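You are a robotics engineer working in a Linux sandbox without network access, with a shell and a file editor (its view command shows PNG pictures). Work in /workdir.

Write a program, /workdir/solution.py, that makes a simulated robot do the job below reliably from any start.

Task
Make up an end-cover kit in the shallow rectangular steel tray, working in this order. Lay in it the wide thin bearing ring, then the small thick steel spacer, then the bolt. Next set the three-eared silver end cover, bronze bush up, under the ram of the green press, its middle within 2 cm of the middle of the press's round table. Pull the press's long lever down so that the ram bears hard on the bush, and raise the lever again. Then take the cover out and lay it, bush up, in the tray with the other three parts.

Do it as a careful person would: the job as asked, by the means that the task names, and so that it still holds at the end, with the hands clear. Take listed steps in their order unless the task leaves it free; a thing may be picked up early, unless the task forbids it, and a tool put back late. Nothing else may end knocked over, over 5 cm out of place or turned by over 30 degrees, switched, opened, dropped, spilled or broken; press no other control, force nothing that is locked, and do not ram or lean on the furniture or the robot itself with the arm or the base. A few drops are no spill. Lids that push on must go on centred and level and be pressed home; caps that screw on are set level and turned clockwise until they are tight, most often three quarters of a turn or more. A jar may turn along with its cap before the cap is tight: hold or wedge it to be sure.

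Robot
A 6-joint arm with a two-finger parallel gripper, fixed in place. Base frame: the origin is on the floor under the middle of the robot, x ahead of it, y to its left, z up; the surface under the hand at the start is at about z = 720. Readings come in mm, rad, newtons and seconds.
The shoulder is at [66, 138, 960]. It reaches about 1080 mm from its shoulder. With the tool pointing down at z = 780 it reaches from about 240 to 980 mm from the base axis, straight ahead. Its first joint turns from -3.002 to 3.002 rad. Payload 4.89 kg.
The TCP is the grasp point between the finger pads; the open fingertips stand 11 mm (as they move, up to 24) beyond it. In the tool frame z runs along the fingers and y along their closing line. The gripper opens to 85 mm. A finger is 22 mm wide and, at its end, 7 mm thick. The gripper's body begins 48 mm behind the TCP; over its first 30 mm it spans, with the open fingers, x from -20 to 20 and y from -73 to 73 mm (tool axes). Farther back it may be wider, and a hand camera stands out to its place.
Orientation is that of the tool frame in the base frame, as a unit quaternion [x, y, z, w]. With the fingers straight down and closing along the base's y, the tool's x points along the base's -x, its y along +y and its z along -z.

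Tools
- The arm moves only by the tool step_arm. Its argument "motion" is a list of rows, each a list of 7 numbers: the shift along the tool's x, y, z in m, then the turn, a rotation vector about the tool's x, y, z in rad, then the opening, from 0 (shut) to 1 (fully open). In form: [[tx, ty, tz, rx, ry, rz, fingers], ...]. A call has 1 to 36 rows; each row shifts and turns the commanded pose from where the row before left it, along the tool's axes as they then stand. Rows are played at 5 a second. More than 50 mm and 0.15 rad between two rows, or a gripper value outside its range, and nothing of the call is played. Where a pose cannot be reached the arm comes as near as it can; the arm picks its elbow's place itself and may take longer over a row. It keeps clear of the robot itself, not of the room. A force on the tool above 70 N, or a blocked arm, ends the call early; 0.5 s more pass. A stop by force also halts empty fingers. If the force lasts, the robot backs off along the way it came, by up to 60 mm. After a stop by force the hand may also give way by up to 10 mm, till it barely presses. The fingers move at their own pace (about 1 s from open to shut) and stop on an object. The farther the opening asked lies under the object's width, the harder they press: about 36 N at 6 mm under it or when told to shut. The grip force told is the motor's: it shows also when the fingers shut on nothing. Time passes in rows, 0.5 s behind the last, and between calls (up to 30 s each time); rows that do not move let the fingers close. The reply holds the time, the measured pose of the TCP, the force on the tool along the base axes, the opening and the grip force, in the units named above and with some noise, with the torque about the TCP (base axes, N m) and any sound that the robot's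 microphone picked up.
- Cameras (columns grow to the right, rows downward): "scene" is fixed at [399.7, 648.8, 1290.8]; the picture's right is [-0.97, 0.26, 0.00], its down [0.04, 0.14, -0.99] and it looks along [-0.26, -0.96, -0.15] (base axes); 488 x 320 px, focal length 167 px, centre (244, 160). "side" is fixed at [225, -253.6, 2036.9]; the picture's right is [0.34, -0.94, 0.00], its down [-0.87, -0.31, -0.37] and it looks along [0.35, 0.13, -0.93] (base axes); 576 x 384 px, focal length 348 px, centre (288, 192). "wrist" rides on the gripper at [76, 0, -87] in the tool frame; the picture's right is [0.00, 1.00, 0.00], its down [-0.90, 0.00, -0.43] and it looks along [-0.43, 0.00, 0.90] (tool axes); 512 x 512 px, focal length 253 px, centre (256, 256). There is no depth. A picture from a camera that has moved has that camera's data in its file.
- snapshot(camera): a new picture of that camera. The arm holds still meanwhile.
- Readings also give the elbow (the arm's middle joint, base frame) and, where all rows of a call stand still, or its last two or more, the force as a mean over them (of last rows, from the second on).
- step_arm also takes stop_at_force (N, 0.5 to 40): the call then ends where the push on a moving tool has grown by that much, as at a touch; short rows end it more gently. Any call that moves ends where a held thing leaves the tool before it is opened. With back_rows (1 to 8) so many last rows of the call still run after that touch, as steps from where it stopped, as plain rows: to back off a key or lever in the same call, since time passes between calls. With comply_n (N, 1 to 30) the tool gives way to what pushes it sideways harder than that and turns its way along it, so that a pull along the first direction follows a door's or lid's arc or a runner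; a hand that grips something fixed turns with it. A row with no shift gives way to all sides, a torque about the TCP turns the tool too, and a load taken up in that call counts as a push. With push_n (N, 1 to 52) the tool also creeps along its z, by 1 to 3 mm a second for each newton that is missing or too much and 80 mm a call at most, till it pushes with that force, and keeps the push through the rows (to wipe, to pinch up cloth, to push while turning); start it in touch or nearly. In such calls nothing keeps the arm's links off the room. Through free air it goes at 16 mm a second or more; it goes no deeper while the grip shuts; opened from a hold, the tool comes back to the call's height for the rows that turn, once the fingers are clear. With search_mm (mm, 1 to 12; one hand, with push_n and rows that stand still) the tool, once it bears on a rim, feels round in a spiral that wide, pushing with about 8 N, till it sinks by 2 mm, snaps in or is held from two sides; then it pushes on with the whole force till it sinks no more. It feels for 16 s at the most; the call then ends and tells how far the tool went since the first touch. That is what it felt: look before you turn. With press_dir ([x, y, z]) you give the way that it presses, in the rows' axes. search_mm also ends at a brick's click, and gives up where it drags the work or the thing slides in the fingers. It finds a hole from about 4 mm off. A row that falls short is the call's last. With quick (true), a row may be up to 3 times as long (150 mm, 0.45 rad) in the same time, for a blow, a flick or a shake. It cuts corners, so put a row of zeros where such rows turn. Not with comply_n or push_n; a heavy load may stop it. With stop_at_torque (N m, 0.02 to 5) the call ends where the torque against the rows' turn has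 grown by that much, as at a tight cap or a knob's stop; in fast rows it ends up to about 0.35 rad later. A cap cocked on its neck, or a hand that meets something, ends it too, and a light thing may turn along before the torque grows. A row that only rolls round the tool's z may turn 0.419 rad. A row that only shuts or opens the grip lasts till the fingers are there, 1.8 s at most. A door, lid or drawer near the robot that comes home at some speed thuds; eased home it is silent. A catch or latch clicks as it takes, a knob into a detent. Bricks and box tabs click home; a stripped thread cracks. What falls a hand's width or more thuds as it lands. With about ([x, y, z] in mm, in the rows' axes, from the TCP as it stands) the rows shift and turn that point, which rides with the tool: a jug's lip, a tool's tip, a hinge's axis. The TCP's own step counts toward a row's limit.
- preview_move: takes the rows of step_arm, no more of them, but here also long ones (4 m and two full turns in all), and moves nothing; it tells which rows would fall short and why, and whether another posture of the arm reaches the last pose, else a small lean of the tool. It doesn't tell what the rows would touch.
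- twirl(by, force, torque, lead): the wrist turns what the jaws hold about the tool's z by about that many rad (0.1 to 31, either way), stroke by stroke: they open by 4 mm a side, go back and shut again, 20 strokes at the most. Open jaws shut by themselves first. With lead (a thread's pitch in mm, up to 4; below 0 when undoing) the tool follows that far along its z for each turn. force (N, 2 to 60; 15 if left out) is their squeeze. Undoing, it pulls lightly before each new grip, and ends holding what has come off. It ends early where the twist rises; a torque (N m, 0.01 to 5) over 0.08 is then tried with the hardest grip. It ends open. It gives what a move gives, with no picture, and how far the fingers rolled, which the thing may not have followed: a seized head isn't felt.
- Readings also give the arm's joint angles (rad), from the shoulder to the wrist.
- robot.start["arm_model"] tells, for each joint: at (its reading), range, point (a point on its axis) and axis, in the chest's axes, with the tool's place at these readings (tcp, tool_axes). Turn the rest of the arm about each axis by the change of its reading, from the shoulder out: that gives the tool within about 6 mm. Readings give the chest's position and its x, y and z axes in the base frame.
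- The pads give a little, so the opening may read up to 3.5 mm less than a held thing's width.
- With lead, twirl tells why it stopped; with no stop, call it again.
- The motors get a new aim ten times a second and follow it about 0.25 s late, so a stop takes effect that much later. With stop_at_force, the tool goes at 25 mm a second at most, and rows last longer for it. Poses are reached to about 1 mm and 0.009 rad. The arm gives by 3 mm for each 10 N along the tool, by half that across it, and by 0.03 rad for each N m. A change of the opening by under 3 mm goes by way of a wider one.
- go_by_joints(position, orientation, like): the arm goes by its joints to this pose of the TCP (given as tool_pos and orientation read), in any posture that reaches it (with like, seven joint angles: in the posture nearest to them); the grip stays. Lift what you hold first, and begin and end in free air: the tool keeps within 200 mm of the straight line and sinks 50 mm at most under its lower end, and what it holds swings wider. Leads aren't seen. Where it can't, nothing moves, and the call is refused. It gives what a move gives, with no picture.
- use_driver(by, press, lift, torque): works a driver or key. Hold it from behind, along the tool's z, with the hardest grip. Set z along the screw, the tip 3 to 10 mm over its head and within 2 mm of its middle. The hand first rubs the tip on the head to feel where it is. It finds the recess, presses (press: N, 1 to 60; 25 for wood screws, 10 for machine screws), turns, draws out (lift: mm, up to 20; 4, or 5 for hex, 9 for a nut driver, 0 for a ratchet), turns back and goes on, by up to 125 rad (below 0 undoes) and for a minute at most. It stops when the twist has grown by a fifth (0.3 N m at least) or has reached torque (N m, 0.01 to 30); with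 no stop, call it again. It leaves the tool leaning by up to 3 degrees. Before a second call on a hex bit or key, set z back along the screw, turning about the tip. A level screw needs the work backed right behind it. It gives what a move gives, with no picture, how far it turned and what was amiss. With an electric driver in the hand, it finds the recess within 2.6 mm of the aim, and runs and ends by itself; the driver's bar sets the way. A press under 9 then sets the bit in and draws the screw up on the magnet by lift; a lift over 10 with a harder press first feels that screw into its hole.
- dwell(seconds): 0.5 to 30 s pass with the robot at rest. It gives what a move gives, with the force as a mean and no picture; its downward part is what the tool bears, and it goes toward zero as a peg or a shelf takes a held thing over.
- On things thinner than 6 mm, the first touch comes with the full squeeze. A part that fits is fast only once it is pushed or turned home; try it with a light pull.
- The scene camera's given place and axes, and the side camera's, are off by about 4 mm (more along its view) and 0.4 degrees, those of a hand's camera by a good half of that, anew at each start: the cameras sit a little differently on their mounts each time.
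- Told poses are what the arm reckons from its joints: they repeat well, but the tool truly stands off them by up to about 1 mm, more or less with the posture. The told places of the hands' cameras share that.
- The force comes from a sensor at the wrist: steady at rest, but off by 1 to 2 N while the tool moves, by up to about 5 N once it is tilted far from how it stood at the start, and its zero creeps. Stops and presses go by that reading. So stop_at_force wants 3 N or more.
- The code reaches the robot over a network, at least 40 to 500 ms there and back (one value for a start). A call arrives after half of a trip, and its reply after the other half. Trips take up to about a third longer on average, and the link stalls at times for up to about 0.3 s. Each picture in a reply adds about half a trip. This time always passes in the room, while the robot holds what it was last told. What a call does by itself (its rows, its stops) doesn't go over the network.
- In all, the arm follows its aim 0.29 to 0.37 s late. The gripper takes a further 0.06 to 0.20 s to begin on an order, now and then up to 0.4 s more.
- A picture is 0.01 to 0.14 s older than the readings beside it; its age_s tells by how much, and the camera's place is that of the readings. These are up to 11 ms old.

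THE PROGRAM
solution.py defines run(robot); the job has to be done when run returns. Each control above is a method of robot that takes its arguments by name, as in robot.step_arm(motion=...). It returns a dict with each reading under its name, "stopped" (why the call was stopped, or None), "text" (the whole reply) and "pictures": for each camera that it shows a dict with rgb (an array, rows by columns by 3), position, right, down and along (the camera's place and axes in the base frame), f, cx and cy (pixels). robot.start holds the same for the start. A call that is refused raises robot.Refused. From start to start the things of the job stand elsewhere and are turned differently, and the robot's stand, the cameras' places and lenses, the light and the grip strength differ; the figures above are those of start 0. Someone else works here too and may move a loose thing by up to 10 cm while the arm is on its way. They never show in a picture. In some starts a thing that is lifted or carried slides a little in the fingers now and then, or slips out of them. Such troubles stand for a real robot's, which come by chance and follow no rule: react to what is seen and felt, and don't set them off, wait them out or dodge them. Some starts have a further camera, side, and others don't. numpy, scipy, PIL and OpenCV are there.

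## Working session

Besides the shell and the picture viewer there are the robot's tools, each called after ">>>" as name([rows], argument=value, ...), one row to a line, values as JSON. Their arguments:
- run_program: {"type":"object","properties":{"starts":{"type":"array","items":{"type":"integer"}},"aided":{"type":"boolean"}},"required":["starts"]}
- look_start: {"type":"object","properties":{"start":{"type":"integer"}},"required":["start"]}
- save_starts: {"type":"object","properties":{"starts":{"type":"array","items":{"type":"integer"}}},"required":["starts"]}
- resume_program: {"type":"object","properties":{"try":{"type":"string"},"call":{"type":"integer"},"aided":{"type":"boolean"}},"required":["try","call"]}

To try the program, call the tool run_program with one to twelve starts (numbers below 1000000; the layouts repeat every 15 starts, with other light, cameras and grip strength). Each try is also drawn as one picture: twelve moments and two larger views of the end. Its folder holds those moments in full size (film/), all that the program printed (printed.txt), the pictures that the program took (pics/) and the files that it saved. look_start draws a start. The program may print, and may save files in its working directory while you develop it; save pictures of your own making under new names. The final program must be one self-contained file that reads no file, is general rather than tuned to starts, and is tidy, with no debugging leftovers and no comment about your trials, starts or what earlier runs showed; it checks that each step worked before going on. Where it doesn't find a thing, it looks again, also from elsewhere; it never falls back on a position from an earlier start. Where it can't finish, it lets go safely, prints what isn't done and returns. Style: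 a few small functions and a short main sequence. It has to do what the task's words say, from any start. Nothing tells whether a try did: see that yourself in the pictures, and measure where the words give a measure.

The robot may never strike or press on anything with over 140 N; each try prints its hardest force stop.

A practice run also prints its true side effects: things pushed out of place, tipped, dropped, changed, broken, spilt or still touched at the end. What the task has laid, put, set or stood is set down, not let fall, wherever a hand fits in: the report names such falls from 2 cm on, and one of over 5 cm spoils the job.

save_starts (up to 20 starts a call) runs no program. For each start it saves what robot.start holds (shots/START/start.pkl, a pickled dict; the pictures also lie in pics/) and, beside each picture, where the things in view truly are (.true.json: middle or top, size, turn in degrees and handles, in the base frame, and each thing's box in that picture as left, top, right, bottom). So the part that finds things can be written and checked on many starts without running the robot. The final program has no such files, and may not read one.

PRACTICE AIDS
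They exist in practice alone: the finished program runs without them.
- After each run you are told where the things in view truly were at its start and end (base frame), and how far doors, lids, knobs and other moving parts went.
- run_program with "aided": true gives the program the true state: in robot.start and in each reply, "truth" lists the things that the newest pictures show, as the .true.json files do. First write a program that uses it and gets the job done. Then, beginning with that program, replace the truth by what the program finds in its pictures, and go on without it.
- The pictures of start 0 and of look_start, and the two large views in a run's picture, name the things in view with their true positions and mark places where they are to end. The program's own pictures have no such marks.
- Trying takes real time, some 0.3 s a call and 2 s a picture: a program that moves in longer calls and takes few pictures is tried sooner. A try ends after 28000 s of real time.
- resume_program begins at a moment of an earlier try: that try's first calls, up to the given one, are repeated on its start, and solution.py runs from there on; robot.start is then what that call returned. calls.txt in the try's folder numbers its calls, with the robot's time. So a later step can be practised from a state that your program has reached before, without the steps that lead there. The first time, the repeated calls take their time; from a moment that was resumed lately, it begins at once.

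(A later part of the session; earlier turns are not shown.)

View /tmp/m1.png

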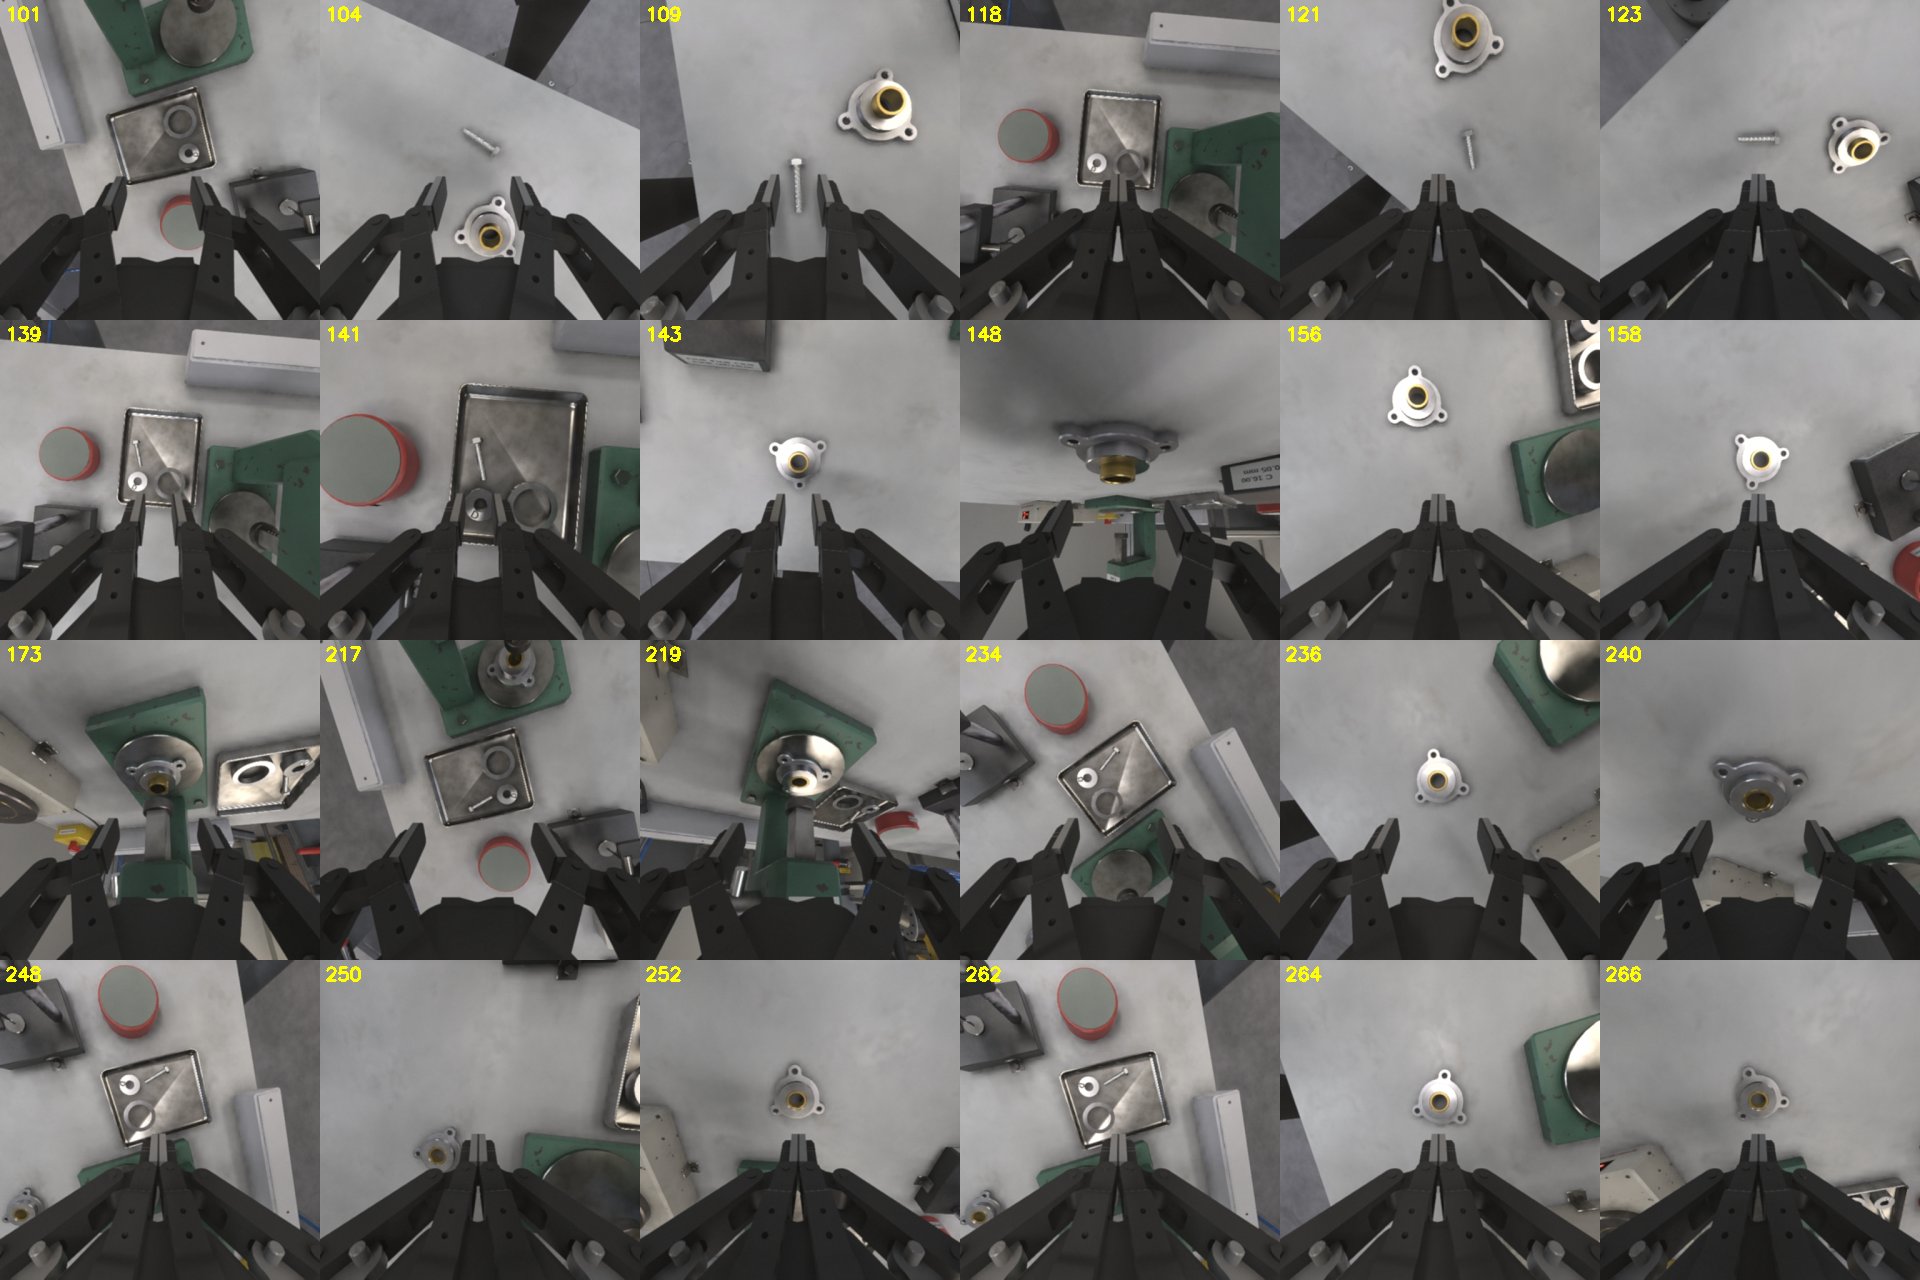

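View /workdir/runs/026_start301233/film.png

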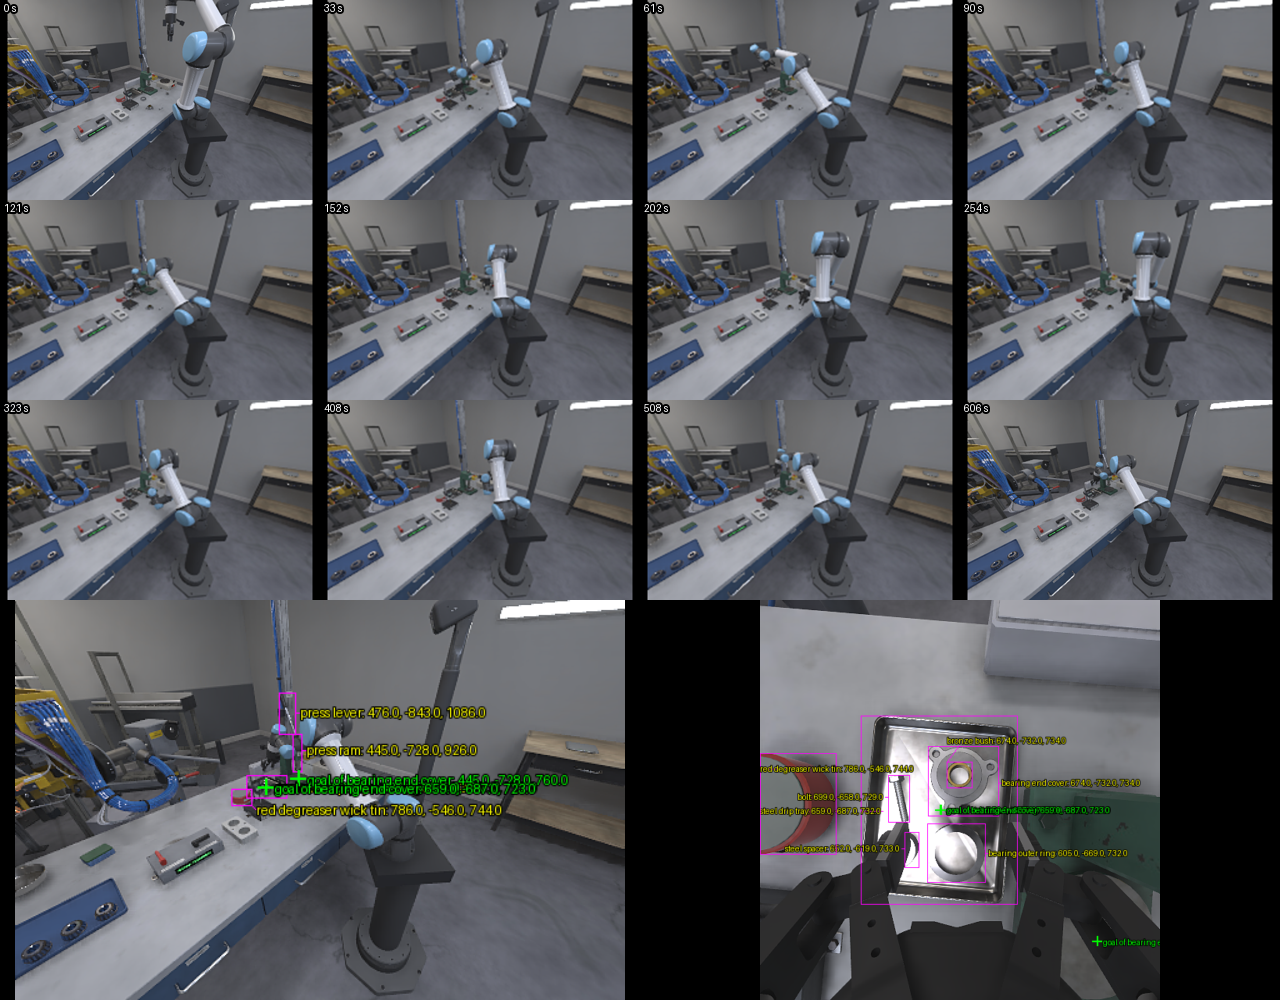

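```bash
cd /workdir && sed -n 76,97p runs/026_start301233/calls.txt | awk '{printf "%s | ", $0}'; cmp solution.py dev/final_v4.py && cat > solution.py <<'E'
def run(robot):
    print(robot.start["stopped"]); print(robot.start["text"][:900])
E
```

```text
76 182.5 s snapshot | 77 184.8 s step_arm | 78 185.0 s snapshot | 79 190.6 s step_arm | 80 190.8 s snapshot | 81 194.8 s step_arm | 82 201.5 s step_arm | 83 203.1 s step_arm | 84 203.2 s snapshot | 85 205.3 s step_arm | 86 208.1 s step_arm | 87 209.5 s step_arm | 88 211.5 s step_arm | 89 212.5 s step_arm | 90 213.5 s step_arm | 91 218.2 s step_arm | 92 218.4 s snapshot | 93 223.8 s step_arm | 94 223.9 s snapshot | 95 231.9 s step_arm | 96 232.1 s snapshot | 97 239.7 s step_arm | 
```

>>> resume_program(try="026_start301233", call=89)

```text
start 301233: the program ran to its end; ended at 213 s after 0 calls; force stops 0; side effects: none; picture: runs/027_start301233/film.png
truly, at the start (base frame, mm): bearing outer ring middle [518.0, -534.0, 728.0], turned -127.0 degrees; steel drip tray middle [659.0, -687.0, 732.0], turned -135.0 degrees; steel spacer middle [214.0, -633.0, 729.0], turned 95.0 degrees; bolt middle [319.0, -323.0, 729.0], turned -145.0 degrees; bearing end cover middle [439.0, -354.0, 730.0], turned -127.0 degrees; arbor press table top [445.0, -728.0, 760.0], turned -135.0 degrees; press lever middle [476.0, -843.0, 1086.0], turned to -0.0 degrees (shut 0.0, open 118.0); steel drip tray top [659.0, -687.0, 723.0], turned -135.0 degrees
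truly, at the end (base frame, mm): bearing outer ring middle [605.0, -669.0, 732.0], turned -146.0 degrees; steel drip tray middle [659.0, -687.0, 732.0], turned -135.0 degrees; steel spacer middle [652.0, -619.0, 733.0], turned -159.0 degrees; bolt middle [306.0, -370.0, 725.0], turned -167.0 degrees; bearing end cover middle [439.0, -354.0, 730.0], turned -127.0 degrees; arbor press table top [445.0, -728.0, 760.0], turned -135.0 degrees; press lever middle [476.0, -843.0, 1086.0], turned to -0.0 degrees (shut 0.0, open 118.0); steel drip tray top [659.0, -687.0, 723.0], turned -135.0 degrees; bronze bush middle [439.0, -354.0, 741.0], slid to 0.0 (shut 0.0, open 11.0); bolts drawer middle [506.0, -181.0, 597.0], slid to 0.0 (shut 0.0, open 360.0); safety gear drawer middle [153.0, -534.0, 597.0], slid to 0.0 (shut 0.0, open 360.0); gauge lifting lever middle [616.0, -438.0, 858.0], turned to -0.0 degrees (shut 0.0, open 60.0); gauge plunger middle [643.0, -403.0, 801.0], slid to -0.0 (shut 0.0, open 37.0); press ram middle [445.0, -728.0, 926.0], slid to 0.0 (shut 0.0, open 45.0)
truly, parts that move: press lever turns from 0 (shut) to 118 (open) degrees: -0 at the start, -0 to -0 on the way, -0 at the end; press ram slides from 0 (shut) to 45 (open) mm: 0 at the start, 0 to 0 on the way, 0 at the end; heater switch turns from 0 (shut) to 90 (open) degrees: 0 at the start, 0 to 0 on the way, 0 at the end; safety gear drawer slides from 0 (shut) to 360 (open) mm: 0 at the start, 0 to 0 on the way, 0 at the end; gauge lifting lever turns from 0 (shut) to 60 (open) degrees: -0 at the start, -0 to -0 on the way, -0 at the end; bronze bush slides from 0 (shut) to 11 (open) mm: 0 at the start, 0 to 0 on the way, 0 at the end; gauge plunger slides from 0 (shut) to 37 (open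) mm: -0 at the start, -0 to -0 on the way, -0 at the end; black clamp lever turns from 0 (shut) to 90 (open) degrees: 0 at the start, 0 to 0 on the way, 0 at the end
stopped in row 1: the held thing left the tool; the commanded pose is now the measured one
t: 212.5
tool_pos: [313.5, -329.4, 793.4]
orientation: [0.925, 0.276, 0.249, -0.074]
force: [-0.2, -0.6, -1.1]
torque: [0.1, -0.03, 0.04]
gripper_width: 0.0
grasp_force: 18.0
joint angles: [-1.525, 0.262, 0.0, 2.356, 2.33, 1.126, 0.97]
elbow: [72.1, -110.1, 1371.0]
joints allow a turn about the tool's z of: [2.094, -4.014]
chest position: [0.1, 0.0, 960.0]
chest axes: [[1.0, 0.0, -0.0001], [0.0, 1.0, 0.0], [0.0001, 0.0, 1.0]]
stopped in row 1: the held thing left the tool; the commanded pose is now the measured one
```

>>> resume_program(try="026_start301233", call=88)

```text
start 301233: the program ran to its end; ended at 212 s after 0 calls; force stops 0; side effects: none; picture: runs/028_start301233/film.png
truly, at the start (base frame, mm): bearing outer ring middle [518.0, -534.0, 728.0], turned -127.0 degrees; steel drip tray middle [659.0, -687.0, 732.0], turned -135.0 degrees; steel spacer middle [214.0, -633.0, 729.0], turned 95.0 degrees; bolt middle [319.0, -323.0, 729.0], turned -145.0 degrees; bearing end cover middle [439.0, -354.0, 730.0], turned -127.0 degrees; arbor press table top [445.0, -728.0, 760.0], turned -135.0 degrees; press lever middle [476.0, -843.0, 1086.0], turned to -0.0 degrees (shut 0.0, open 118.0); steel drip tray top [659.0, -687.0, 723.0], turned -135.0 degrees
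truly, at the end (base frame, mm): bearing outer ring middle [605.0, -669.0, 732.0], turned -146.0 degrees; steel drip tray middle [659.0, -687.0, 732.0], turned -135.0 degrees; steel spacer middle [652.0, -619.0, 733.0], turned -159.0 degrees; bolt middle [306.0, -370.0, 725.0], turned -167.0 degrees; bearing end cover middle [439.0, -354.0, 730.0], turned -127.0 degrees; arbor press table top [445.0, -728.0, 760.0], turned -135.0 degrees; press lever middle [476.0, -843.0, 1086.0], turned to -0.0 degrees (shut 0.0, open 118.0); steel drip tray top [659.0, -687.0, 723.0], turned -135.0 degrees; bronze bush middle [439.0, -354.0, 741.0], slid to 0.0 (shut 0.0, open 11.0); bolts drawer middle [506.0, -181.0, 597.0], slid to 0.0 (shut 0.0, open 360.0); safety gear drawer middle [153.0, -534.0, 597.0], slid to 0.0 (shut 0.0, open 360.0); gauge lifting lever middle [616.0, -438.0, 858.0], turned to -0.0 degrees (shut 0.0, open 60.0); gauge plunger middle [643.0, -403.0, 801.0], slid to -0.0 (shut 0.0, open 37.0); press ram middle [445.0, -728.0, 926.0], slid to 0.0 (shut 0.0, open 45.0)
truly, parts that move: press lever turns from 0 (shut) to 118 (open) degrees: -0 at the start, -0 to -0 on the way, -0 at the end; press ram slides from 0 (shut) to 45 (open) mm: 0 at the start, 0 to 0 on the way, 0 at the end; heater switch turns from 0 (shut) to 90 (open) degrees: 0 at the start, 0 to 0 on the way, 0 at the end; safety gear drawer slides from 0 (shut) to 360 (open) mm: 0 at the start, 0 to 0 on the way, 0 at the end; gauge lifting lever turns from 0 (shut) to 60 (open) degrees: -0 at the start, -0 to -0 on the way, -0 at the end; bronze bush slides from 0 (shut) to 11 (open) mm: 0 at the start, 0 to 0 on the way, 0 at the end; gauge plunger slides from 0 (shut) to 37 (open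) mm: -0 at the start, -0 to -0 on the way, -0 at the end; black clamp lever turns from 0 (shut) to 90 (open) degrees: 0 at the start, 0 to 0 on the way, 0 at the end
None
t: 211.5
tool_pos: [313.2, -329.1, 793.8]
orientation: [0.926, 0.276, 0.248, -0.074]
force: [0.5, 0.3, -1.5]
torque: [0.0, 0.03, 0.01]
gripper_width: 0.0
grasp_force: 18.0
joint angles: [-1.525, 0.26, 0.0, 2.356, 2.33, 1.126, 0.97]
elbow: [72.1, -109.1, 1371.0]
joints allow a turn about the tool's z of: [2.094, -4.014]
chest position: [-0.0, 0.0, 960.0]
chest axes: [[1.0, 0.0, 0.0], [0.0, 1.0, 0.0], [0.0, 0.0, 1.0]]
```

```bash
cd /workdir && cp dev/final_v4.py solution.py && cmp solution.py dev/main.py && echo restored && python -c "
for n in (401100,412037,423111,434257,445104,456175,467021,478063,489123,500011): print(n,n%15)"
```

```text
restored
401100 0
412037 2
423111 6
434257 7
445104 9
456175 10
467021 11
478063 13
489123 3
500011 1
```

>>> run_program(starts=[401100,412037,423111,434257,445104,456175,467021,478063,489123,500011], aided=false)

```text
start 401100: the program ran to its end; ended at 540 s after 208 calls; force stops 0; side effects: none; picture: runs/029_start401100/film.png
truly, at the start (base frame, mm): bearing outer ring middle [568.0, 16.0, 728.0], turned -10.0 degrees; steel drip tray middle [914.0, -59.0, 732.0], turned 87.0 degrees; steel spacer middle [418.0, -261.0, 729.0], turned 6.0 degrees; bolt middle [271.0, -168.0, 729.0], turned 171.0 degrees; bearing end cover middle [433.0, 67.0, 730.0], turned 98.0 degrees; arbor press table top [730.0, -250.0, 760.0], turned -90.0 degrees; press lever middle [833.0, -309.0, 1086.0], turned to -0.0 degrees (shut 0.0, open 118.0); steel drip tray top [914.0, -59.0, 723.0], turned 87.0 degrees
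truly, at the end (base frame, mm): bearing outer ring middle [968.0, -36.0, 732.0], turned -73.0 degrees; steel drip tray middle [914.0, -59.0, 732.0], turned 87.0 degrees; steel spacer middle [963.0, -104.0, 733.0], turned -26.0 degrees; bolt middle [862.0, -5.0, 733.0], turned 10.0 degrees; bearing end cover middle [874.0, -77.0, 734.0], turned -26.0 degrees; arbor press table top [730.0, -250.0, 760.0], turned -90.0 degrees; press lever middle [833.0, -309.0, 1086.0], turned to -0.0 degrees (shut 0.0, open 118.0); steel drip tray top [914.0, -59.0, 723.0], turned 87.0 degrees; bronze bush middle [874.0, -77.0, 734.0], slid to 10.7 (shut 0.0, open 11.0); red degreaser wick tin middle [843.0, 120.0, 744.0], turned -90.0 degrees; press ram middle [730.0, -250.0, 926.0], slid to 0.0 (shut 0.0, open 45.0); gauge lifting lever middle [645.0, 76.0, 858.0], turned to -0.0 degrees (shut 0.0, open 60.0)
truly, parts that move: press lever turns from 0 (shut) to 118 (open) degrees: -0 at the start, -0 to 109.5 on the way, -0 at the end; press ram slides from 0 (shut) to 45 (open) mm: 0 at the start, 0 to 38.2 on the way, 0 at the end; heater switch turns from 0 (shut) to 90 (open) degrees: 0 at the start, 0 to 0 on the way, 0 at the end; safety gear drawer slides from 0 (shut) to 360 (open) mm: 0 at the start, 0 to 0 on the way, 0 at the end; gauge lifting lever turns from 0 (shut) to 60 (open) degrees: -0 at the start, -0 to -0 on the way, -0 at the end; bronze bush slides from 0 (shut) to 11 (open) mm: 0 at the start, 0 to 10.7 on the way, 10.7 at the end; gauge plunger slides from 0 (shut) to 37 (open) mm: -0 at the start, -0 to -0 on the way, -0 at the end; bolts drawer slides from 0 (shut) to 360 (open) mm: 0 at the start, 0 to 0 on the way, 0 at the end
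Trying again: the bolt was not seen under the fingers.
Trying again: the bolt was not seen under the fingers.
The kit is made up.

start 412037: the program ran to its end; ended at 784 s after 249 calls; force stops 1, the hardest at 70 N; side effects: none; picture: runs/029_start412037/film.png
truly, at the start (base frame, mm): bearing outer ring middle [623.0, -275.0, 728.0], turned -47.0 degrees; steel drip tray middle [911.0, -150.0, 732.0], turned -98.0 degrees; steel spacer middle [571.0, -494.0, 729.0], turned -112.0 degrees; bolt middle [530.0, -31.0, 729.0], turned 1.0 degrees; bearing end cover middle [510.0, -142.0, 730.0], turned -96.0 degrees; arbor press table top [780.0, -350.0, 760.0], turned -90.0 degrees; press lever middle [883.0, -409.0, 1086.0], turned to -0.0 degrees (shut 0.0, open 118.0); steel drip tray top [911.0, -150.0, 723.0], turned -98.0 degrees
truly, at the end (base frame, mm): bearing outer ring middle [959.0, -187.0, 732.0], turned -53.0 degrees; steel drip tray middle [911.0, -150.0, 732.0], turned -98.0 degrees; steel spacer middle [981.0, -121.0, 733.0], turned -30.0 degrees; bolt middle [926.0, -110.0, 733.0], turned -53.0 degrees; bearing end cover middle [871.0, -152.0, 734.0], turned -26.0 degrees; arbor press table top [780.0, -350.0, 760.0], turned -90.0 degrees; press lever middle [883.0, -409.0, 1086.0], turned to -0.0 degrees (shut 0.0, open 118.0); steel drip tray top [911.0, -150.0, 723.0], turned -98.0 degrees; bronze bush middle [871.0, -152.0, 734.0], slid to 10.7 (shut 0.0, open 11.0); red degreaser wick tin middle [919.0, 20.0, 744.0], turned -90.0 degrees; gauge lifting lever middle [695.0, -24.0, 858.0], turned to -0.0 degrees (shut 0.0, open 60.0); gauge plunger middle [690.0, 20.0, 801.0], slid to -0.0 (shut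 0.0, open 37.0); press ram middle [780.0, -350.0, 926.0], slid to 0.0 (shut 0.0, open 45.0)
truly, parts that move: press lever turns from 0 (shut) to 118 (open) degrees: -0 at the start, -0 to 109.5 on the way, -0 at the end; press ram slides from 0 (shut) to 45 (open) mm: 0 at the start, 0 to 38.2 on the way, 0 at the end; heater switch turns from 0 (shut) to 90 (open) degrees: 0 at the start, 0 to 0 on the way, 0 at the end; safety gear drawer slides from 0 (shut) to 360 (open) mm: 0 at the start, 0 to 0 on the way, 0 at the end; gauge lifting lever turns from 0 (shut) to 60 (open) degrees: -0 at the start, -0 to -0 on the way, -0 at the end; bronze bush slides from 0 (shut) to 11 (open) mm: 0 at the start, 0 to 10.7 on the way, 10.7 at the end; gauge plunger slides from 0 (shut) to 37 (open) mm: -0 at the start, -0 to -0 on the way, -0 at the end; black clamp lever turns from 0 (shut) to 90 (open) degrees: 0 at the start, 0 to 0 on the way, 0 at the end
Looking from elsewhere, as the arm was stopped on its way.
The kit is made up.

start 423111: the program ran to its end; ended at 507 s after 205 calls; force stops 0; side effects: none; picture: runs/029_start423111/film.png
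truly, at the start (base frame, mm): bearing outer ring middle [523.0, -305.0, 728.0], turned -97.0 degrees; steel drip tray middle [839.0, -120.0, 732.0], turned -90.0 degrees; steel spacer middle [300.0, -445.0, 729.0], turned 156.0 degrees; bolt middle [406.0, -106.0, 729.0], turned 53.0 degrees; bearing end cover middle [539.0, -120.0, 730.0], turned -6.0 degrees; arbor press table top [730.0, -300.0, 760.0], turned -90.0 degrees; press lever middle [833.0, -359.0, 1086.0], turned to -0.0 degrees (shut 0.0, open 118.0); steel drip tray top [839.0, -120.0, 723.0], turned -90.0 degrees
truly, at the end (base frame, mm): bearing outer ring middle [888.0, -95.0, 732.0], turned -95.0 degrees; steel drip tray middle [839.0, -120.0, 732.0], turned -90.0 degrees; steel spacer middle [892.0, -164.0, 733.0], turned 143.0 degrees; bolt middle [781.0, -74.0, 733.0], turned 15.0 degrees; bearing end cover middle [801.0, -141.0, 734.0], turned 84.0 degrees; arbor press table top [730.0, -300.0, 760.0], turned -90.0 degrees; press lever middle [833.0, -359.0, 1086.0], turned to -0.0 degrees (shut 0.0, open 118.0); steel drip tray top [839.0, -120.0, 723.0], turned -90.0 degrees; bronze bush middle [801.0, -141.0, 734.0], slid to 10.7 (shut 0.0, open 11.0); press ram middle [730.0, -300.0, 926.0], slid to 0.0 (shut 0.0, open 45.0); gauge lifting lever middle [645.0, 26.0, 858.0], turned to -0.0 degrees (shut 0.0, open 60.0); gauge plunger middle [640.0, 70.0, 801.0], slid to -0.0 (shut 0.0, open 37.0); red degreaser wick tin middle [829.0, 70.0, 744.0], turned -90.0 degrees
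truly, parts that move: press lever turns from 0 (shut) to 118 (open) degrees: -0 at the start, -0 to 109.5 on the way, -0 at the end; press ram slides from 0 (shut) to 45 (open) mm: 0 at the start, 0 to 38.2 on the way, 0 at the end; heater switch turns from 0 (shut) to 90 (open) degrees: 0 at the start, 0 to 0 on the way, 0 at the end; bronze bush slides from 0 (shut) to 11 (open) mm: 0 at the start, 0 to 10.7 on the way, 10.7 at the end; gauge lifting lever turns from 0 (shut) to 60 (open) degrees: -0 at the start, -0 to -0 on the way, -0 at the end; gauge plunger slides from 0 (shut) to 37 (open) mm: -0 at the start, -0 to -0 on the way, -0 at the end; black clamp lever turns from 0 (shut) to 90 (open) degrees: 0 at the start, 0 to 0 on the way, 0 at the end; gauge power key slides from 0 (shut) to 2 (open) mm: -0 at the start, -0 to -0 on the way, -0 at the end
Trying again: the end cover slipped out of the fingers.
Trying again: the end cover slipped out of the fingers.
The kit is made up.

start 434257: the program ran to its end; ended at 493 s after 194 calls; force stops 0; side effects: none; picture: runs/029_start434257/film.png
truly, at the start (base frame, mm): bearing outer ring middle [657.0, 291.0, 728.0], turned 147.0 degrees; steel drip tray middle [436.0, 804.0, 732.0], turned -15.0 degrees; steel spacer middle [749.0, 406.0, 729.0], turned 97.0 degrees; bolt middle [293.0, 380.0, 729.0], turned -63.0 degrees; bearing end cover middle [474.0, 589.0, 730.0], turned -6.0 degrees; arbor press table top [600.0, 630.0, 760.0], turned 0.0 degrees; press lever middle [659.0, 733.0, 1086.0], turned to -0.0 degrees (shut 0.0, open 118.0); steel drip tray top [436.0, 804.0, 723.0], turned -15.0 degrees
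truly, at the end (base frame, mm): bearing outer ring middle [479.0, 846.0, 732.0], turned 165.0 degrees; steel drip tray middle [436.0, 804.0, 732.0], turned -15.0 degrees; steel spacer middle [409.0, 867.0, 733.0], turned 97.0 degrees; bolt middle [386.0, 804.0, 733.0], turned -122.0 degrees; bearing end cover middle [445.0, 758.0, 734.0], turned 23.0 degrees; arbor press table top [600.0, 630.0, 760.0], turned 0.0 degrees; press lever middle [659.0, 733.0, 1086.0], turned to -0.0 degrees (shut 0.0, open 118.0); steel drip tray top [436.0, 804.0, 723.0], turned -15.0 degrees; bronze bush middle [445.0, 758.0, 734.0], slid to 10.6 (shut 0.0, open 11.0); press ram middle [600.0, 630.0, 926.0], slid to 0.0 (shut 0.0, open 45.0); red degreaser wick tin middle [230.0, 759.0, 744.0], turned 0.0 degrees; gauge lifting lever middle [274.0, 545.0, 858.0], turned to -0.0 degrees (shut 0.0, open 60.0); gauge plunger middle [230.0, 540.0, 801.0], slid to -0.0 (shut 0.0, open 37.0)
truly, parts that move: press lever turns from 0 (shut) to 118 (open) degrees: -0 at the start, -0 to 109.4 on the way, -0 at the end; press ram slides from 0 (shut) to 45 (open) mm: 0 at the start, 0 to 38.2 on the way, 0 at the end; heater switch turns from 0 (shut) to 90 (open) degrees: 0 at the start, 0 to 0 on the way, 0 at the end; safety gear drawer slides from 0 (shut) to 360 (open) mm: 0 at the start, 0 to 0 on the way, 0 at the end; gauge lifting lever turns from 0 (shut) to 60 (open) degrees: -0 at the start, -0 to -0 on the way, -0 at the end; bronze bush slides from 0 (shut) to 11 (open) mm: 0 at the start, 0 to 10.6 on the way, 10.6 at the end; gauge plunger slides from 0 (shut) to 37 (open) mm: -0 at the start, -0 to -0 on the way, -0 at the end; black clamp lever turns from 0 (shut) to 90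 (open) degrees: 0 at the start, 0 to 0 on the way, 0 at the end
Trying again: the bearing ring slipped out of the fingers.
The kit is made up.

start 445104: the program ran to its end; ended at 501 s after 192 calls; force stops 0; side effects: none; picture: runs/029_start445104/film.png
truly, at the start (base frame, mm): bearing outer ring middle [488.0, -276.0, 728.0], turned 156.0 degrees; steel drip tray middle [949.0, -78.0, 732.0], turned -99.0 degrees; steel spacer middle [646.0, -155.0, 729.0], turned 150.0 degrees; bolt middle [335.0, -205.0, 729.0], turned -100.0 degrees; bearing end cover middle [485.0, 40.0, 730.0], turned 180.0 degrees; arbor press table top [780.0, -250.0, 760.0], turned -90.0 degrees; press lever middle [883.0, -309.0, 1086.0], turned to -0.0 degrees (shut 0.0, open 118.0); steel drip tray top [949.0, -78.0, 723.0], turned -99.0 degrees
truly, at the end (base frame, mm): bearing outer ring middle [995.0, -116.0, 732.0], turned 147.0 degrees; steel drip tray middle [949.0, -78.0, 732.0], turned -99.0 degrees; steel spacer middle [1007.0, -50.0, 733.0], turned 122.0 degrees; bolt middle [884.0, -116.0, 733.0], turned 155.0 degrees; bearing end cover middle [914.0, -52.0, 734.0], turned -152.0 degrees; arbor press table top [780.0, -250.0, 760.0], turned -90.0 degrees; press lever middle [883.0, -309.0, 1086.0], turned to -0.0 degrees (shut 0.0, open 118.0); steel drip tray top [949.0, -78.0, 723.0], turned -99.0 degrees; bronze bush middle [914.0, -52.0, 734.0], slid to 10.7 (shut 0.0, open 11.0); press ram middle [780.0, -250.0, 926.0], slid to 0.0 (shut 0.0, open 45.0); gauge lifting lever middle [695.0, 76.0, 858.0], turned to -0.0 degrees (shut 0.0, open 60.0); red degreaser wick tin middle [950.0, 157.0, 744.0], turned -90.0 degrees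; gauge plunger middle [690.0, 120.0, 801.0], slid to -0.0 (shut 0.0, open 37.0)
truly, parts that move: press lever turns from 0 (shut) to 118 (open) degrees: -0 at the start, -0 to 109.5 on the way, -0 at the end; press ram slides from 0 (shut) to 45 (open) mm: 0 at the start, 0 to 38.2 on the way, 0 at the end; heater switch turns from 0 (shut) to 90 (open) degrees: 0 at the start, 0 to 0 on the way, 0 at the end; safety gear drawer slides from 0 (shut) to 360 (open) mm: 0 at the start, 0 to 0 on the way, 0 at the end; gauge lifting lever turns from 0 (shut) to 60 (open) degrees: -0 at the start, -0 to -0 on the way, -0 at the end; bronze bush slides from 0 (shut) to 11 (open) mm: 0 at the start, 0 to 10.7 on the way, 10.7 at the end; gauge plunger slides from 0 (shut) to 37 (open) mm: -0 at the start, -0 to -0 on the way, -0 at the end; gauge power key slides from 0 (shut) to 2 (open) mm: -0 at the start, -0 to -0 on the way, -0 at the end
Trying again: the end cover slipped out of the fingers.
The kit is made up.

start 456175: the program ran to its end; ended at 434 s after 177 calls; force stops 0; side effects: none; picture: runs/029_start456175/film.png
truly, at the start (base frame, mm): bearing outer ring middle [483.0, -43.0, 728.0], turned -174.0 degrees; steel drip tray middle [880.0, -186.0, 732.0], turned -58.0 degrees; steel spacer middle [625.0, -246.0, 729.0], turned -119.0 degrees; bolt middle [432.0, -239.0, 729.0], turned 71.0 degrees; bearing end cover middle [531.0, -174.0, 730.0], turned -98.0 degrees; arbor press table top [730.0, -400.0, 760.0], turned -90.0 degrees; press lever middle [833.0, -459.0, 1086.0], turned to -0.0 degrees (shut 0.0, open 118.0); steel drip tray top [880.0, -186.0, 723.0], turned -58.0 degrees
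truly, at the end (base frame, mm): bearing outer ring middle [941.0, -188.0, 732.0], turned -157.0 degrees; steel drip tray middle [880.0, -186.0, 732.0], turned -58.0 degrees; steel spacer middle [908.0, -124.0, 733.0], turned -11.0 degrees; bolt middle [853.0, -147.0, 733.0], turned -164.0 degrees; bearing end cover middle [852.0, -221.0, 734.0], turned -36.0 degrees; arbor press table top [730.0, -400.0, 760.0], turned -90.0 degrees; press lever middle [833.0, -459.0, 1086.0], turned to -0.0 degrees (shut 0.0, open 118.0); steel drip tray top [880.0, -186.0, 723.0], turned -58.0 degrees; bronze bush middle [852.0, -221.0, 734.0], slid to 10.7 (shut 0.0, open 11.0); gauge lifting lever middle [645.0, -74.0, 858.0], turned to -0.0 degrees (shut 0.0, open 60.0); press ram middle [730.0, -400.0, 926.0], slid to 0.0 (shut 0.0, open 45.0); red degreaser wick tin middle [900.0, 26.0, 744.0], turned -90.0 degrees; gauge plunger middle [640.0, -30.0, 801.0], slid to -0.0 (shut 0.0, open 37.0)
truly, parts that move: press lever turns from 0 (shut) to 118 (open) degrees: -0 at the start, -0 to 109.5 on the way, -0 at the end; press ram slides from 0 (shut) to 45 (open) mm: 0 at the start, 0 to 38.2 on the way, 0 at the end; heater switch turns from 0 (shut) to 90 (open) degrees: 0 at the start, 0 to 0 on the way, 0 at the end; bronze bush slides from 0 (shut) to 11 (open) mm: 0 at the start, 0 to 10.7 on the way, 10.7 at the end; gauge lifting lever turns from 0 (shut) to 60 (open) degrees: -0 at the start, -0 to -0 on the way, -0 at the end; gauge plunger slides from 0 (shut) to 37 (open) mm: -0 at the start, -0 to -0 on the way, -0 at the end; black clamp lever turns from 0 (shut) to 90 (open) degrees: 0 at the start, 0 to 0 on the way, 0 at the end; bolts drawer slides from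 0 (shut) to 360 (open) mm: 0 at the start, 0 to 0 on the way, 0 at the end
The kit is made up.

start 467021: the program ran to its end; ended at 517 s after 202 calls; force stops 0; side effects: none; picture: runs/029_start467021/film.png
truly, at the start (base frame, mm): bearing outer ring middle [523.0, -120.0, 728.0], turned -49.0 degrees; steel drip tray middle [523.0, 345.0, 732.0], turned 135.0 degrees; steel spacer middle [554.0, 65.0, 729.0], turned 151.0 degrees; bolt middle [282.0, 250.0, 729.0], turned 163.0 degrees; bearing end cover middle [469.0, 130.0, 730.0], turned 41.0 degrees; arbor press table top [693.0, 269.0, 760.0], turned -45.0 degrees; press lever middle [807.0, 300.0, 1086.0], turned to -0.0 degrees (shut 0.0, open 118.0); steel drip tray top [523.0, 345.0, 723.0], turned 135.0 degrees
truly, at the end (base frame, mm): bearing outer ring middle [582.0, 360.0, 732.0], turned -22.0 degrees; steel drip tray middle [523.0, 345.0, 732.0], turned 135.0 degrees; steel spacer middle [537.0, 415.0, 733.0], turned -113.0 degrees; bolt middle [484.0, 375.0, 733.0], turned -151.0 degrees; bearing end cover middle [506.0, 303.0, 734.0], turned -52.0 degrees; arbor press table top [693.0, 269.0, 760.0], turned -45.0 degrees; press lever middle [807.0, 300.0, 1086.0], turned to -0.0 degrees (shut 0.0, open 118.0); steel drip tray top [523.0, 345.0, 723.0], turned 135.0 degrees; bronze bush middle [506.0, 303.0, 734.0], slid to 10.7 (shut 0.0, open 11.0); press ram middle [693.0, 269.0, 926.0], slid to 0.0 (shut 0.0, open 45.0); gauge lifting lever middle [402.0, 439.0, 858.0], turned to -0.0 degrees (shut 0.0, open 60.0); red degreaser wick tin middle [490.0, 590.0, 744.0], turned -45.0 degrees; safety gear drawer middle [499.0, -24.0, 597.0], slid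 to 0.0 (shut 0.0, open 360.0)
truly, parts that move: press lever turns from 0 (shut) to 118 (open) degrees: -0 at the start, -0 to 109.5 on the way, -0 at the end; press ram slides from 0 (shut) to 45 (open) mm: 0 at the start, 0 to 38.2 on the way, 0 at the end; heater switch turns from 0 (shut) to 90 (open) degrees: 0 at the start, 0 to 0 on the way, 0 at the end; bronze bush slides from 0 (shut) to 11 (open) mm: 0 at the start, 0 to 10.7 on the way, 10.7 at the end; safety gear drawer slides from 0 (shut) to 360 (open) mm: 0 at the start, 0 to 0 on the way, 0 at the end; gauge lifting lever turns from 0 (shut) to 60 (open) degrees: -0 at the start, -0 to -0 on the way, -0 at the end; gauge plunger slides from 0 (shut) to 37 (open) mm: -0 at the start, -0 to -0 on the way, -0 at the end; black clamp lever turns from 0 (shut) to 90 (open) degrees: 0 at the start, 0 to 0 on the way, 0 at the end
Trying again: the spacer slipped out of the fingers.
Trying again: the end cover was not seen under the fingers.
The kit is made up.

start 478063: the program ran to its end; ended at 529 s after 213 calls; force stops 0; side effects: none; picture: runs/029_start478063/film.png
truly, at the start (base frame, mm): bearing outer ring middle [460.0, -470.0, 728.0], turned 129.0 degrees; steel drip tray middle [909.0, -151.0, 732.0], turned -94.0 degrees; steel spacer middle [466.0, -100.0, 729.0], turned -159.0 degrees; bolt middle [310.0, -156.0, 729.0], turned 54.0 degrees; bearing end cover middle [492.0, 8.0, 730.0], turned -98.0 degrees; arbor press table top [780.0, -350.0, 760.0], turned -90.0 degrees; press lever middle [883.0, -409.0, 1086.0], turned to -0.0 degrees (shut 0.0, open 118.0); steel drip tray top [909.0, -151.0, 723.0], turned -94.0 degrees
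truly, at the end (base frame, mm): bearing outer ring middle [961.0, -124.0, 732.0], turned 140.0 degrees; steel drip tray middle [909.0, -151.0, 732.0], turned -94.0 degrees; steel spacer middle [963.0, -191.0, 733.0], turned 5.0 degrees; bolt middle [858.0, -98.0, 733.0], turned 10.0 degrees; bearing end cover middle [867.0, -168.0, 734.0], turned -58.0 degrees; arbor press table top [780.0, -350.0, 760.0], turned -90.0 degrees; press lever middle [883.0, -409.0, 1086.0], turned to -0.0 degrees (shut 0.0, open 118.0); steel drip tray top [909.0, -151.0, 723.0], turned -94.0 degrees; bronze bush middle [867.0, -168.0, 734.0], slid to 10.7 (shut 0.0, open 11.0); red degreaser wick tin middle [854.0, 20.0, 744.0], turned -90.0 degrees; gauge lifting lever middle [695.0, -24.0, 858.0], turned to -0.0 degrees (shut 0.0, open 60.0); gauge plunger middle [690.0, 20.0, 801.0], slid to -0.0 (shut 0.0, open 37.0); press ram middle [780.0, -350.0, 926.0], slid to 0.0 (shut 0.0, open 45.0)
truly, parts that move: press lever turns from 0 (shut) to 118 (open) degrees: -0 at the start, -0 to 109.5 on the way, -0 at the end; press ram slides from 0 (shut) to 45 (open) mm: 0 at the start, 0 to 38.2 on the way, 0 at the end; heater switch turns from 0 (shut) to 90 (open) degrees: 0 at the start, 0 to 0 on the way, 0 at the end; safety gear drawer slides from 0 (shut) to 360 (open) mm: 0 at the start, 0 to 0 on the way, 0 at the end; gauge lifting lever turns from 0 (shut) to 60 (open) degrees: -0 at the start, -0 to -0 on the way, -0 at the end; gauge plunger slides from 0 (shut) to 37 (open) mm: -0 at the start, -0 to -0 on the way, -0 at the end; bronze bush slides from 0 (shut) to 11 (open) mm: 0 at the start, 0 to 10.7 on the way, 10.7 at the end; black clamp lever turns from 0 (shut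) to 90 (open) degrees: 0 at the start, 0 to 0 on the way, 0 at the end
Trying again: the spacer was not seen under the fingers.
Trying again: the bolt was not seen under the fingers.
The kit is made up.

start 489123: the program ran to its end; ended at 584 s after 222 calls; force stops 0; side effects: none; picture: runs/029_start489123/film.png
truly, at the start (base frame, mm): bearing outer ring middle [518.0, -534.0, 728.0], turned -127.0 degrees; steel drip tray middle [659.0, -687.0, 732.0], turned -135.0 degrees; steel spacer middle [214.0, -633.0, 729.0], turned 95.0 degrees; bolt middle [319.0, -323.0, 729.0], turned -145.0 degrees; bearing end cover middle [439.0, -354.0, 730.0], turned -127.0 degrees; arbor press table top [445.0, -728.0, 760.0], turned -135.0 degrees; press lever middle [476.0, -843.0, 1086.0], turned to -0.0 degrees (shut 0.0, open 118.0); steel drip tray top [659.0, -687.0, 723.0], turned -135.0 degrees
truly, at the end (base frame, mm): bearing outer ring middle [605.0, -668.0, 732.0], turned -142.0 degrees; steel drip tray middle [659.0, -687.0, 732.0], turned -135.0 degrees; steel spacer middle [654.0, -620.0, 733.0], turned -160.0 degrees; bolt middle [706.0, -665.0, 733.0], turned 149.0 degrees; bearing end cover middle [674.0, -730.0, 734.0], turned -128.0 degrees; arbor press table top [445.0, -728.0, 760.0], turned -135.0 degrees; press lever middle [476.0, -843.0, 1086.0], turned to -0.0 degrees (shut 0.0, open 118.0); steel drip tray top [659.0, -687.0, 723.0], turned -135.0 degrees; bronze bush middle [674.0, -730.0, 734.0], slid to 10.7 (shut 0.0, open 11.0); press ram middle [445.0, -728.0, 926.0], slid to 0.0 (shut 0.0, open 45.0); red degreaser wick tin middle [786.0, -546.0, 744.0], turned -135.0 degrees; gauge lifting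 lever middle [616.0, -438.0, 858.0], turned to -0.0 degrees (shut 0.0, open 60.0); gauge plunger middle [643.0, -403.0, 801.0], slid to -0.0 (shut 0.0, open 37.0)
truly, parts that move: press lever turns from 0 (shut) to 118 (open) degrees: -0 at the start, -0 to 109.5 on the way, -0 at the end; press ram slides from 0 (shut) to 45 (open) mm: 0 at the start, 0 to 38.2 on the way, 0 at the end; heater switch turns from 0 (shut) to 90 (open) degrees: 0 at the start, 0 to 0 on the way, 0 at the end; safety gear drawer slides from 0 (shut) to 360 (open) mm: 0 at the start, 0 to 0 on the way, 0 at the end; bronze bush slides from 0 (shut) to 11 (open) mm: 0 at the start, 0 to 10.7 on the way, 10.7 at the end; gauge lifting lever turns from 0 (shut) to 60 (open) degrees: -0 at the start, -0 to -0 on the way, -0 at the end; gauge plunger slides from 0 (shut) to 37 (open) mm: -0 at the start, -0 to -0 on the way, -0 at the end; bolts drawer slides from 0 (shut) to 360 (open) mm: 0 at the start, 0 to 0 on the way, 0 at the end
Trying again: the end cover slipped out of the fingers.
The kit is made up.

start 500011: the program ran to its end; ended at 513 s after 181 calls; force stops 0; side effects: none; picture: runs/029_start500011/film.png
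truly, at the start (base frame, mm): bearing outer ring middle [520.0, -374.0, 728.0], turned 175.0 degrees; steel drip tray middle [905.0, -237.0, 732.0], turned 88.0 degrees; steel spacer middle [278.0, -222.0, 729.0], turned -28.0 degrees; bolt middle [461.0, -60.0, 729.0], turned 64.0 degrees; bearing end cover middle [543.0, -253.0, 730.0], turned 91.0 degrees; arbor press table top [730.0, -400.0, 760.0], turned -90.0 degrees; press lever middle [833.0, -459.0, 1086.0], turned to -0.0 degrees (shut 0.0, open 118.0); steel drip tray top [905.0, -237.0, 723.0], turned 88.0 degrees
truly, at the end (base frame, mm): bearing outer ring middle [956.0, -269.0, 732.0], turned 169.0 degrees; steel drip tray middle [905.0, -237.0, 732.0], turned 88.0 degrees; steel spacer middle [961.0, -203.0, 733.0], turned 96.0 degrees; bolt middle [898.0, -188.0, 733.0], turned 162.0 degrees; bearing end cover middle [865.0, -255.0, 734.0], turned 139.0 degrees; arbor press table top [730.0, -400.0, 760.0], turned -90.0 degrees; press lever middle [833.0, -459.0, 1086.0], turned to -0.0 degrees (shut 0.0, open 118.0); steel drip tray top [905.0, -237.0, 723.0], turned 88.0 degrees; bronze bush middle [865.0, -255.0, 734.0], slid to 10.7 (shut 0.0, open 11.0); press ram middle [730.0, -400.0, 926.0], slid to 0.0 (shut 0.0, open 45.0); red degreaser wick tin middle [834.0, -30.0, 744.0], turned -90.0 degrees; gauge lifting lever middle [645.0, -74.0, 858.0], turned to -0.0 degrees (shut 0.0, open 60.0); gauge plunger middle [640.0, -30.0, 801.0], slid to -0.0 (shut 0.0, open 37.0)
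truly, parts that move: press lever turns from 0 (shut) to 118 (open) degrees: -0 at the start, -0 to 109.5 on the way, -0 at the end; press ram slides from 0 (shut) to 45 (open) mm: 0 at the start, 0 to 38.2 on the way, 0 at the end; heater switch turns from 0 (shut) to 90 (open) degrees: 0 at the start, 0 to 0 on the way, 0 at the end; bronze bush slides from 0 (shut) to 11 (open) mm: 0 at the start, 0 to 10.7 on the way, 10.7 at the end; gauge lifting lever turns from 0 (shut) to 60 (open) degrees: -0 at the start, -0 to -0 on the way, -0 at the end; gauge plunger slides from 0 (shut) to 37 (open) mm: -0 at the start, -0 to -0 on the way, -0 at the end; gauge power key slides from 0 (shut) to 2 (open) mm: -0 at the start, -0 to -0 on the way, -0 at the end; black clamp lever turns from 0 (shut) to 90 (open) degrees: 0 at the start, 0 to 0 on the way, 0 at the end
The kit is made up.
```

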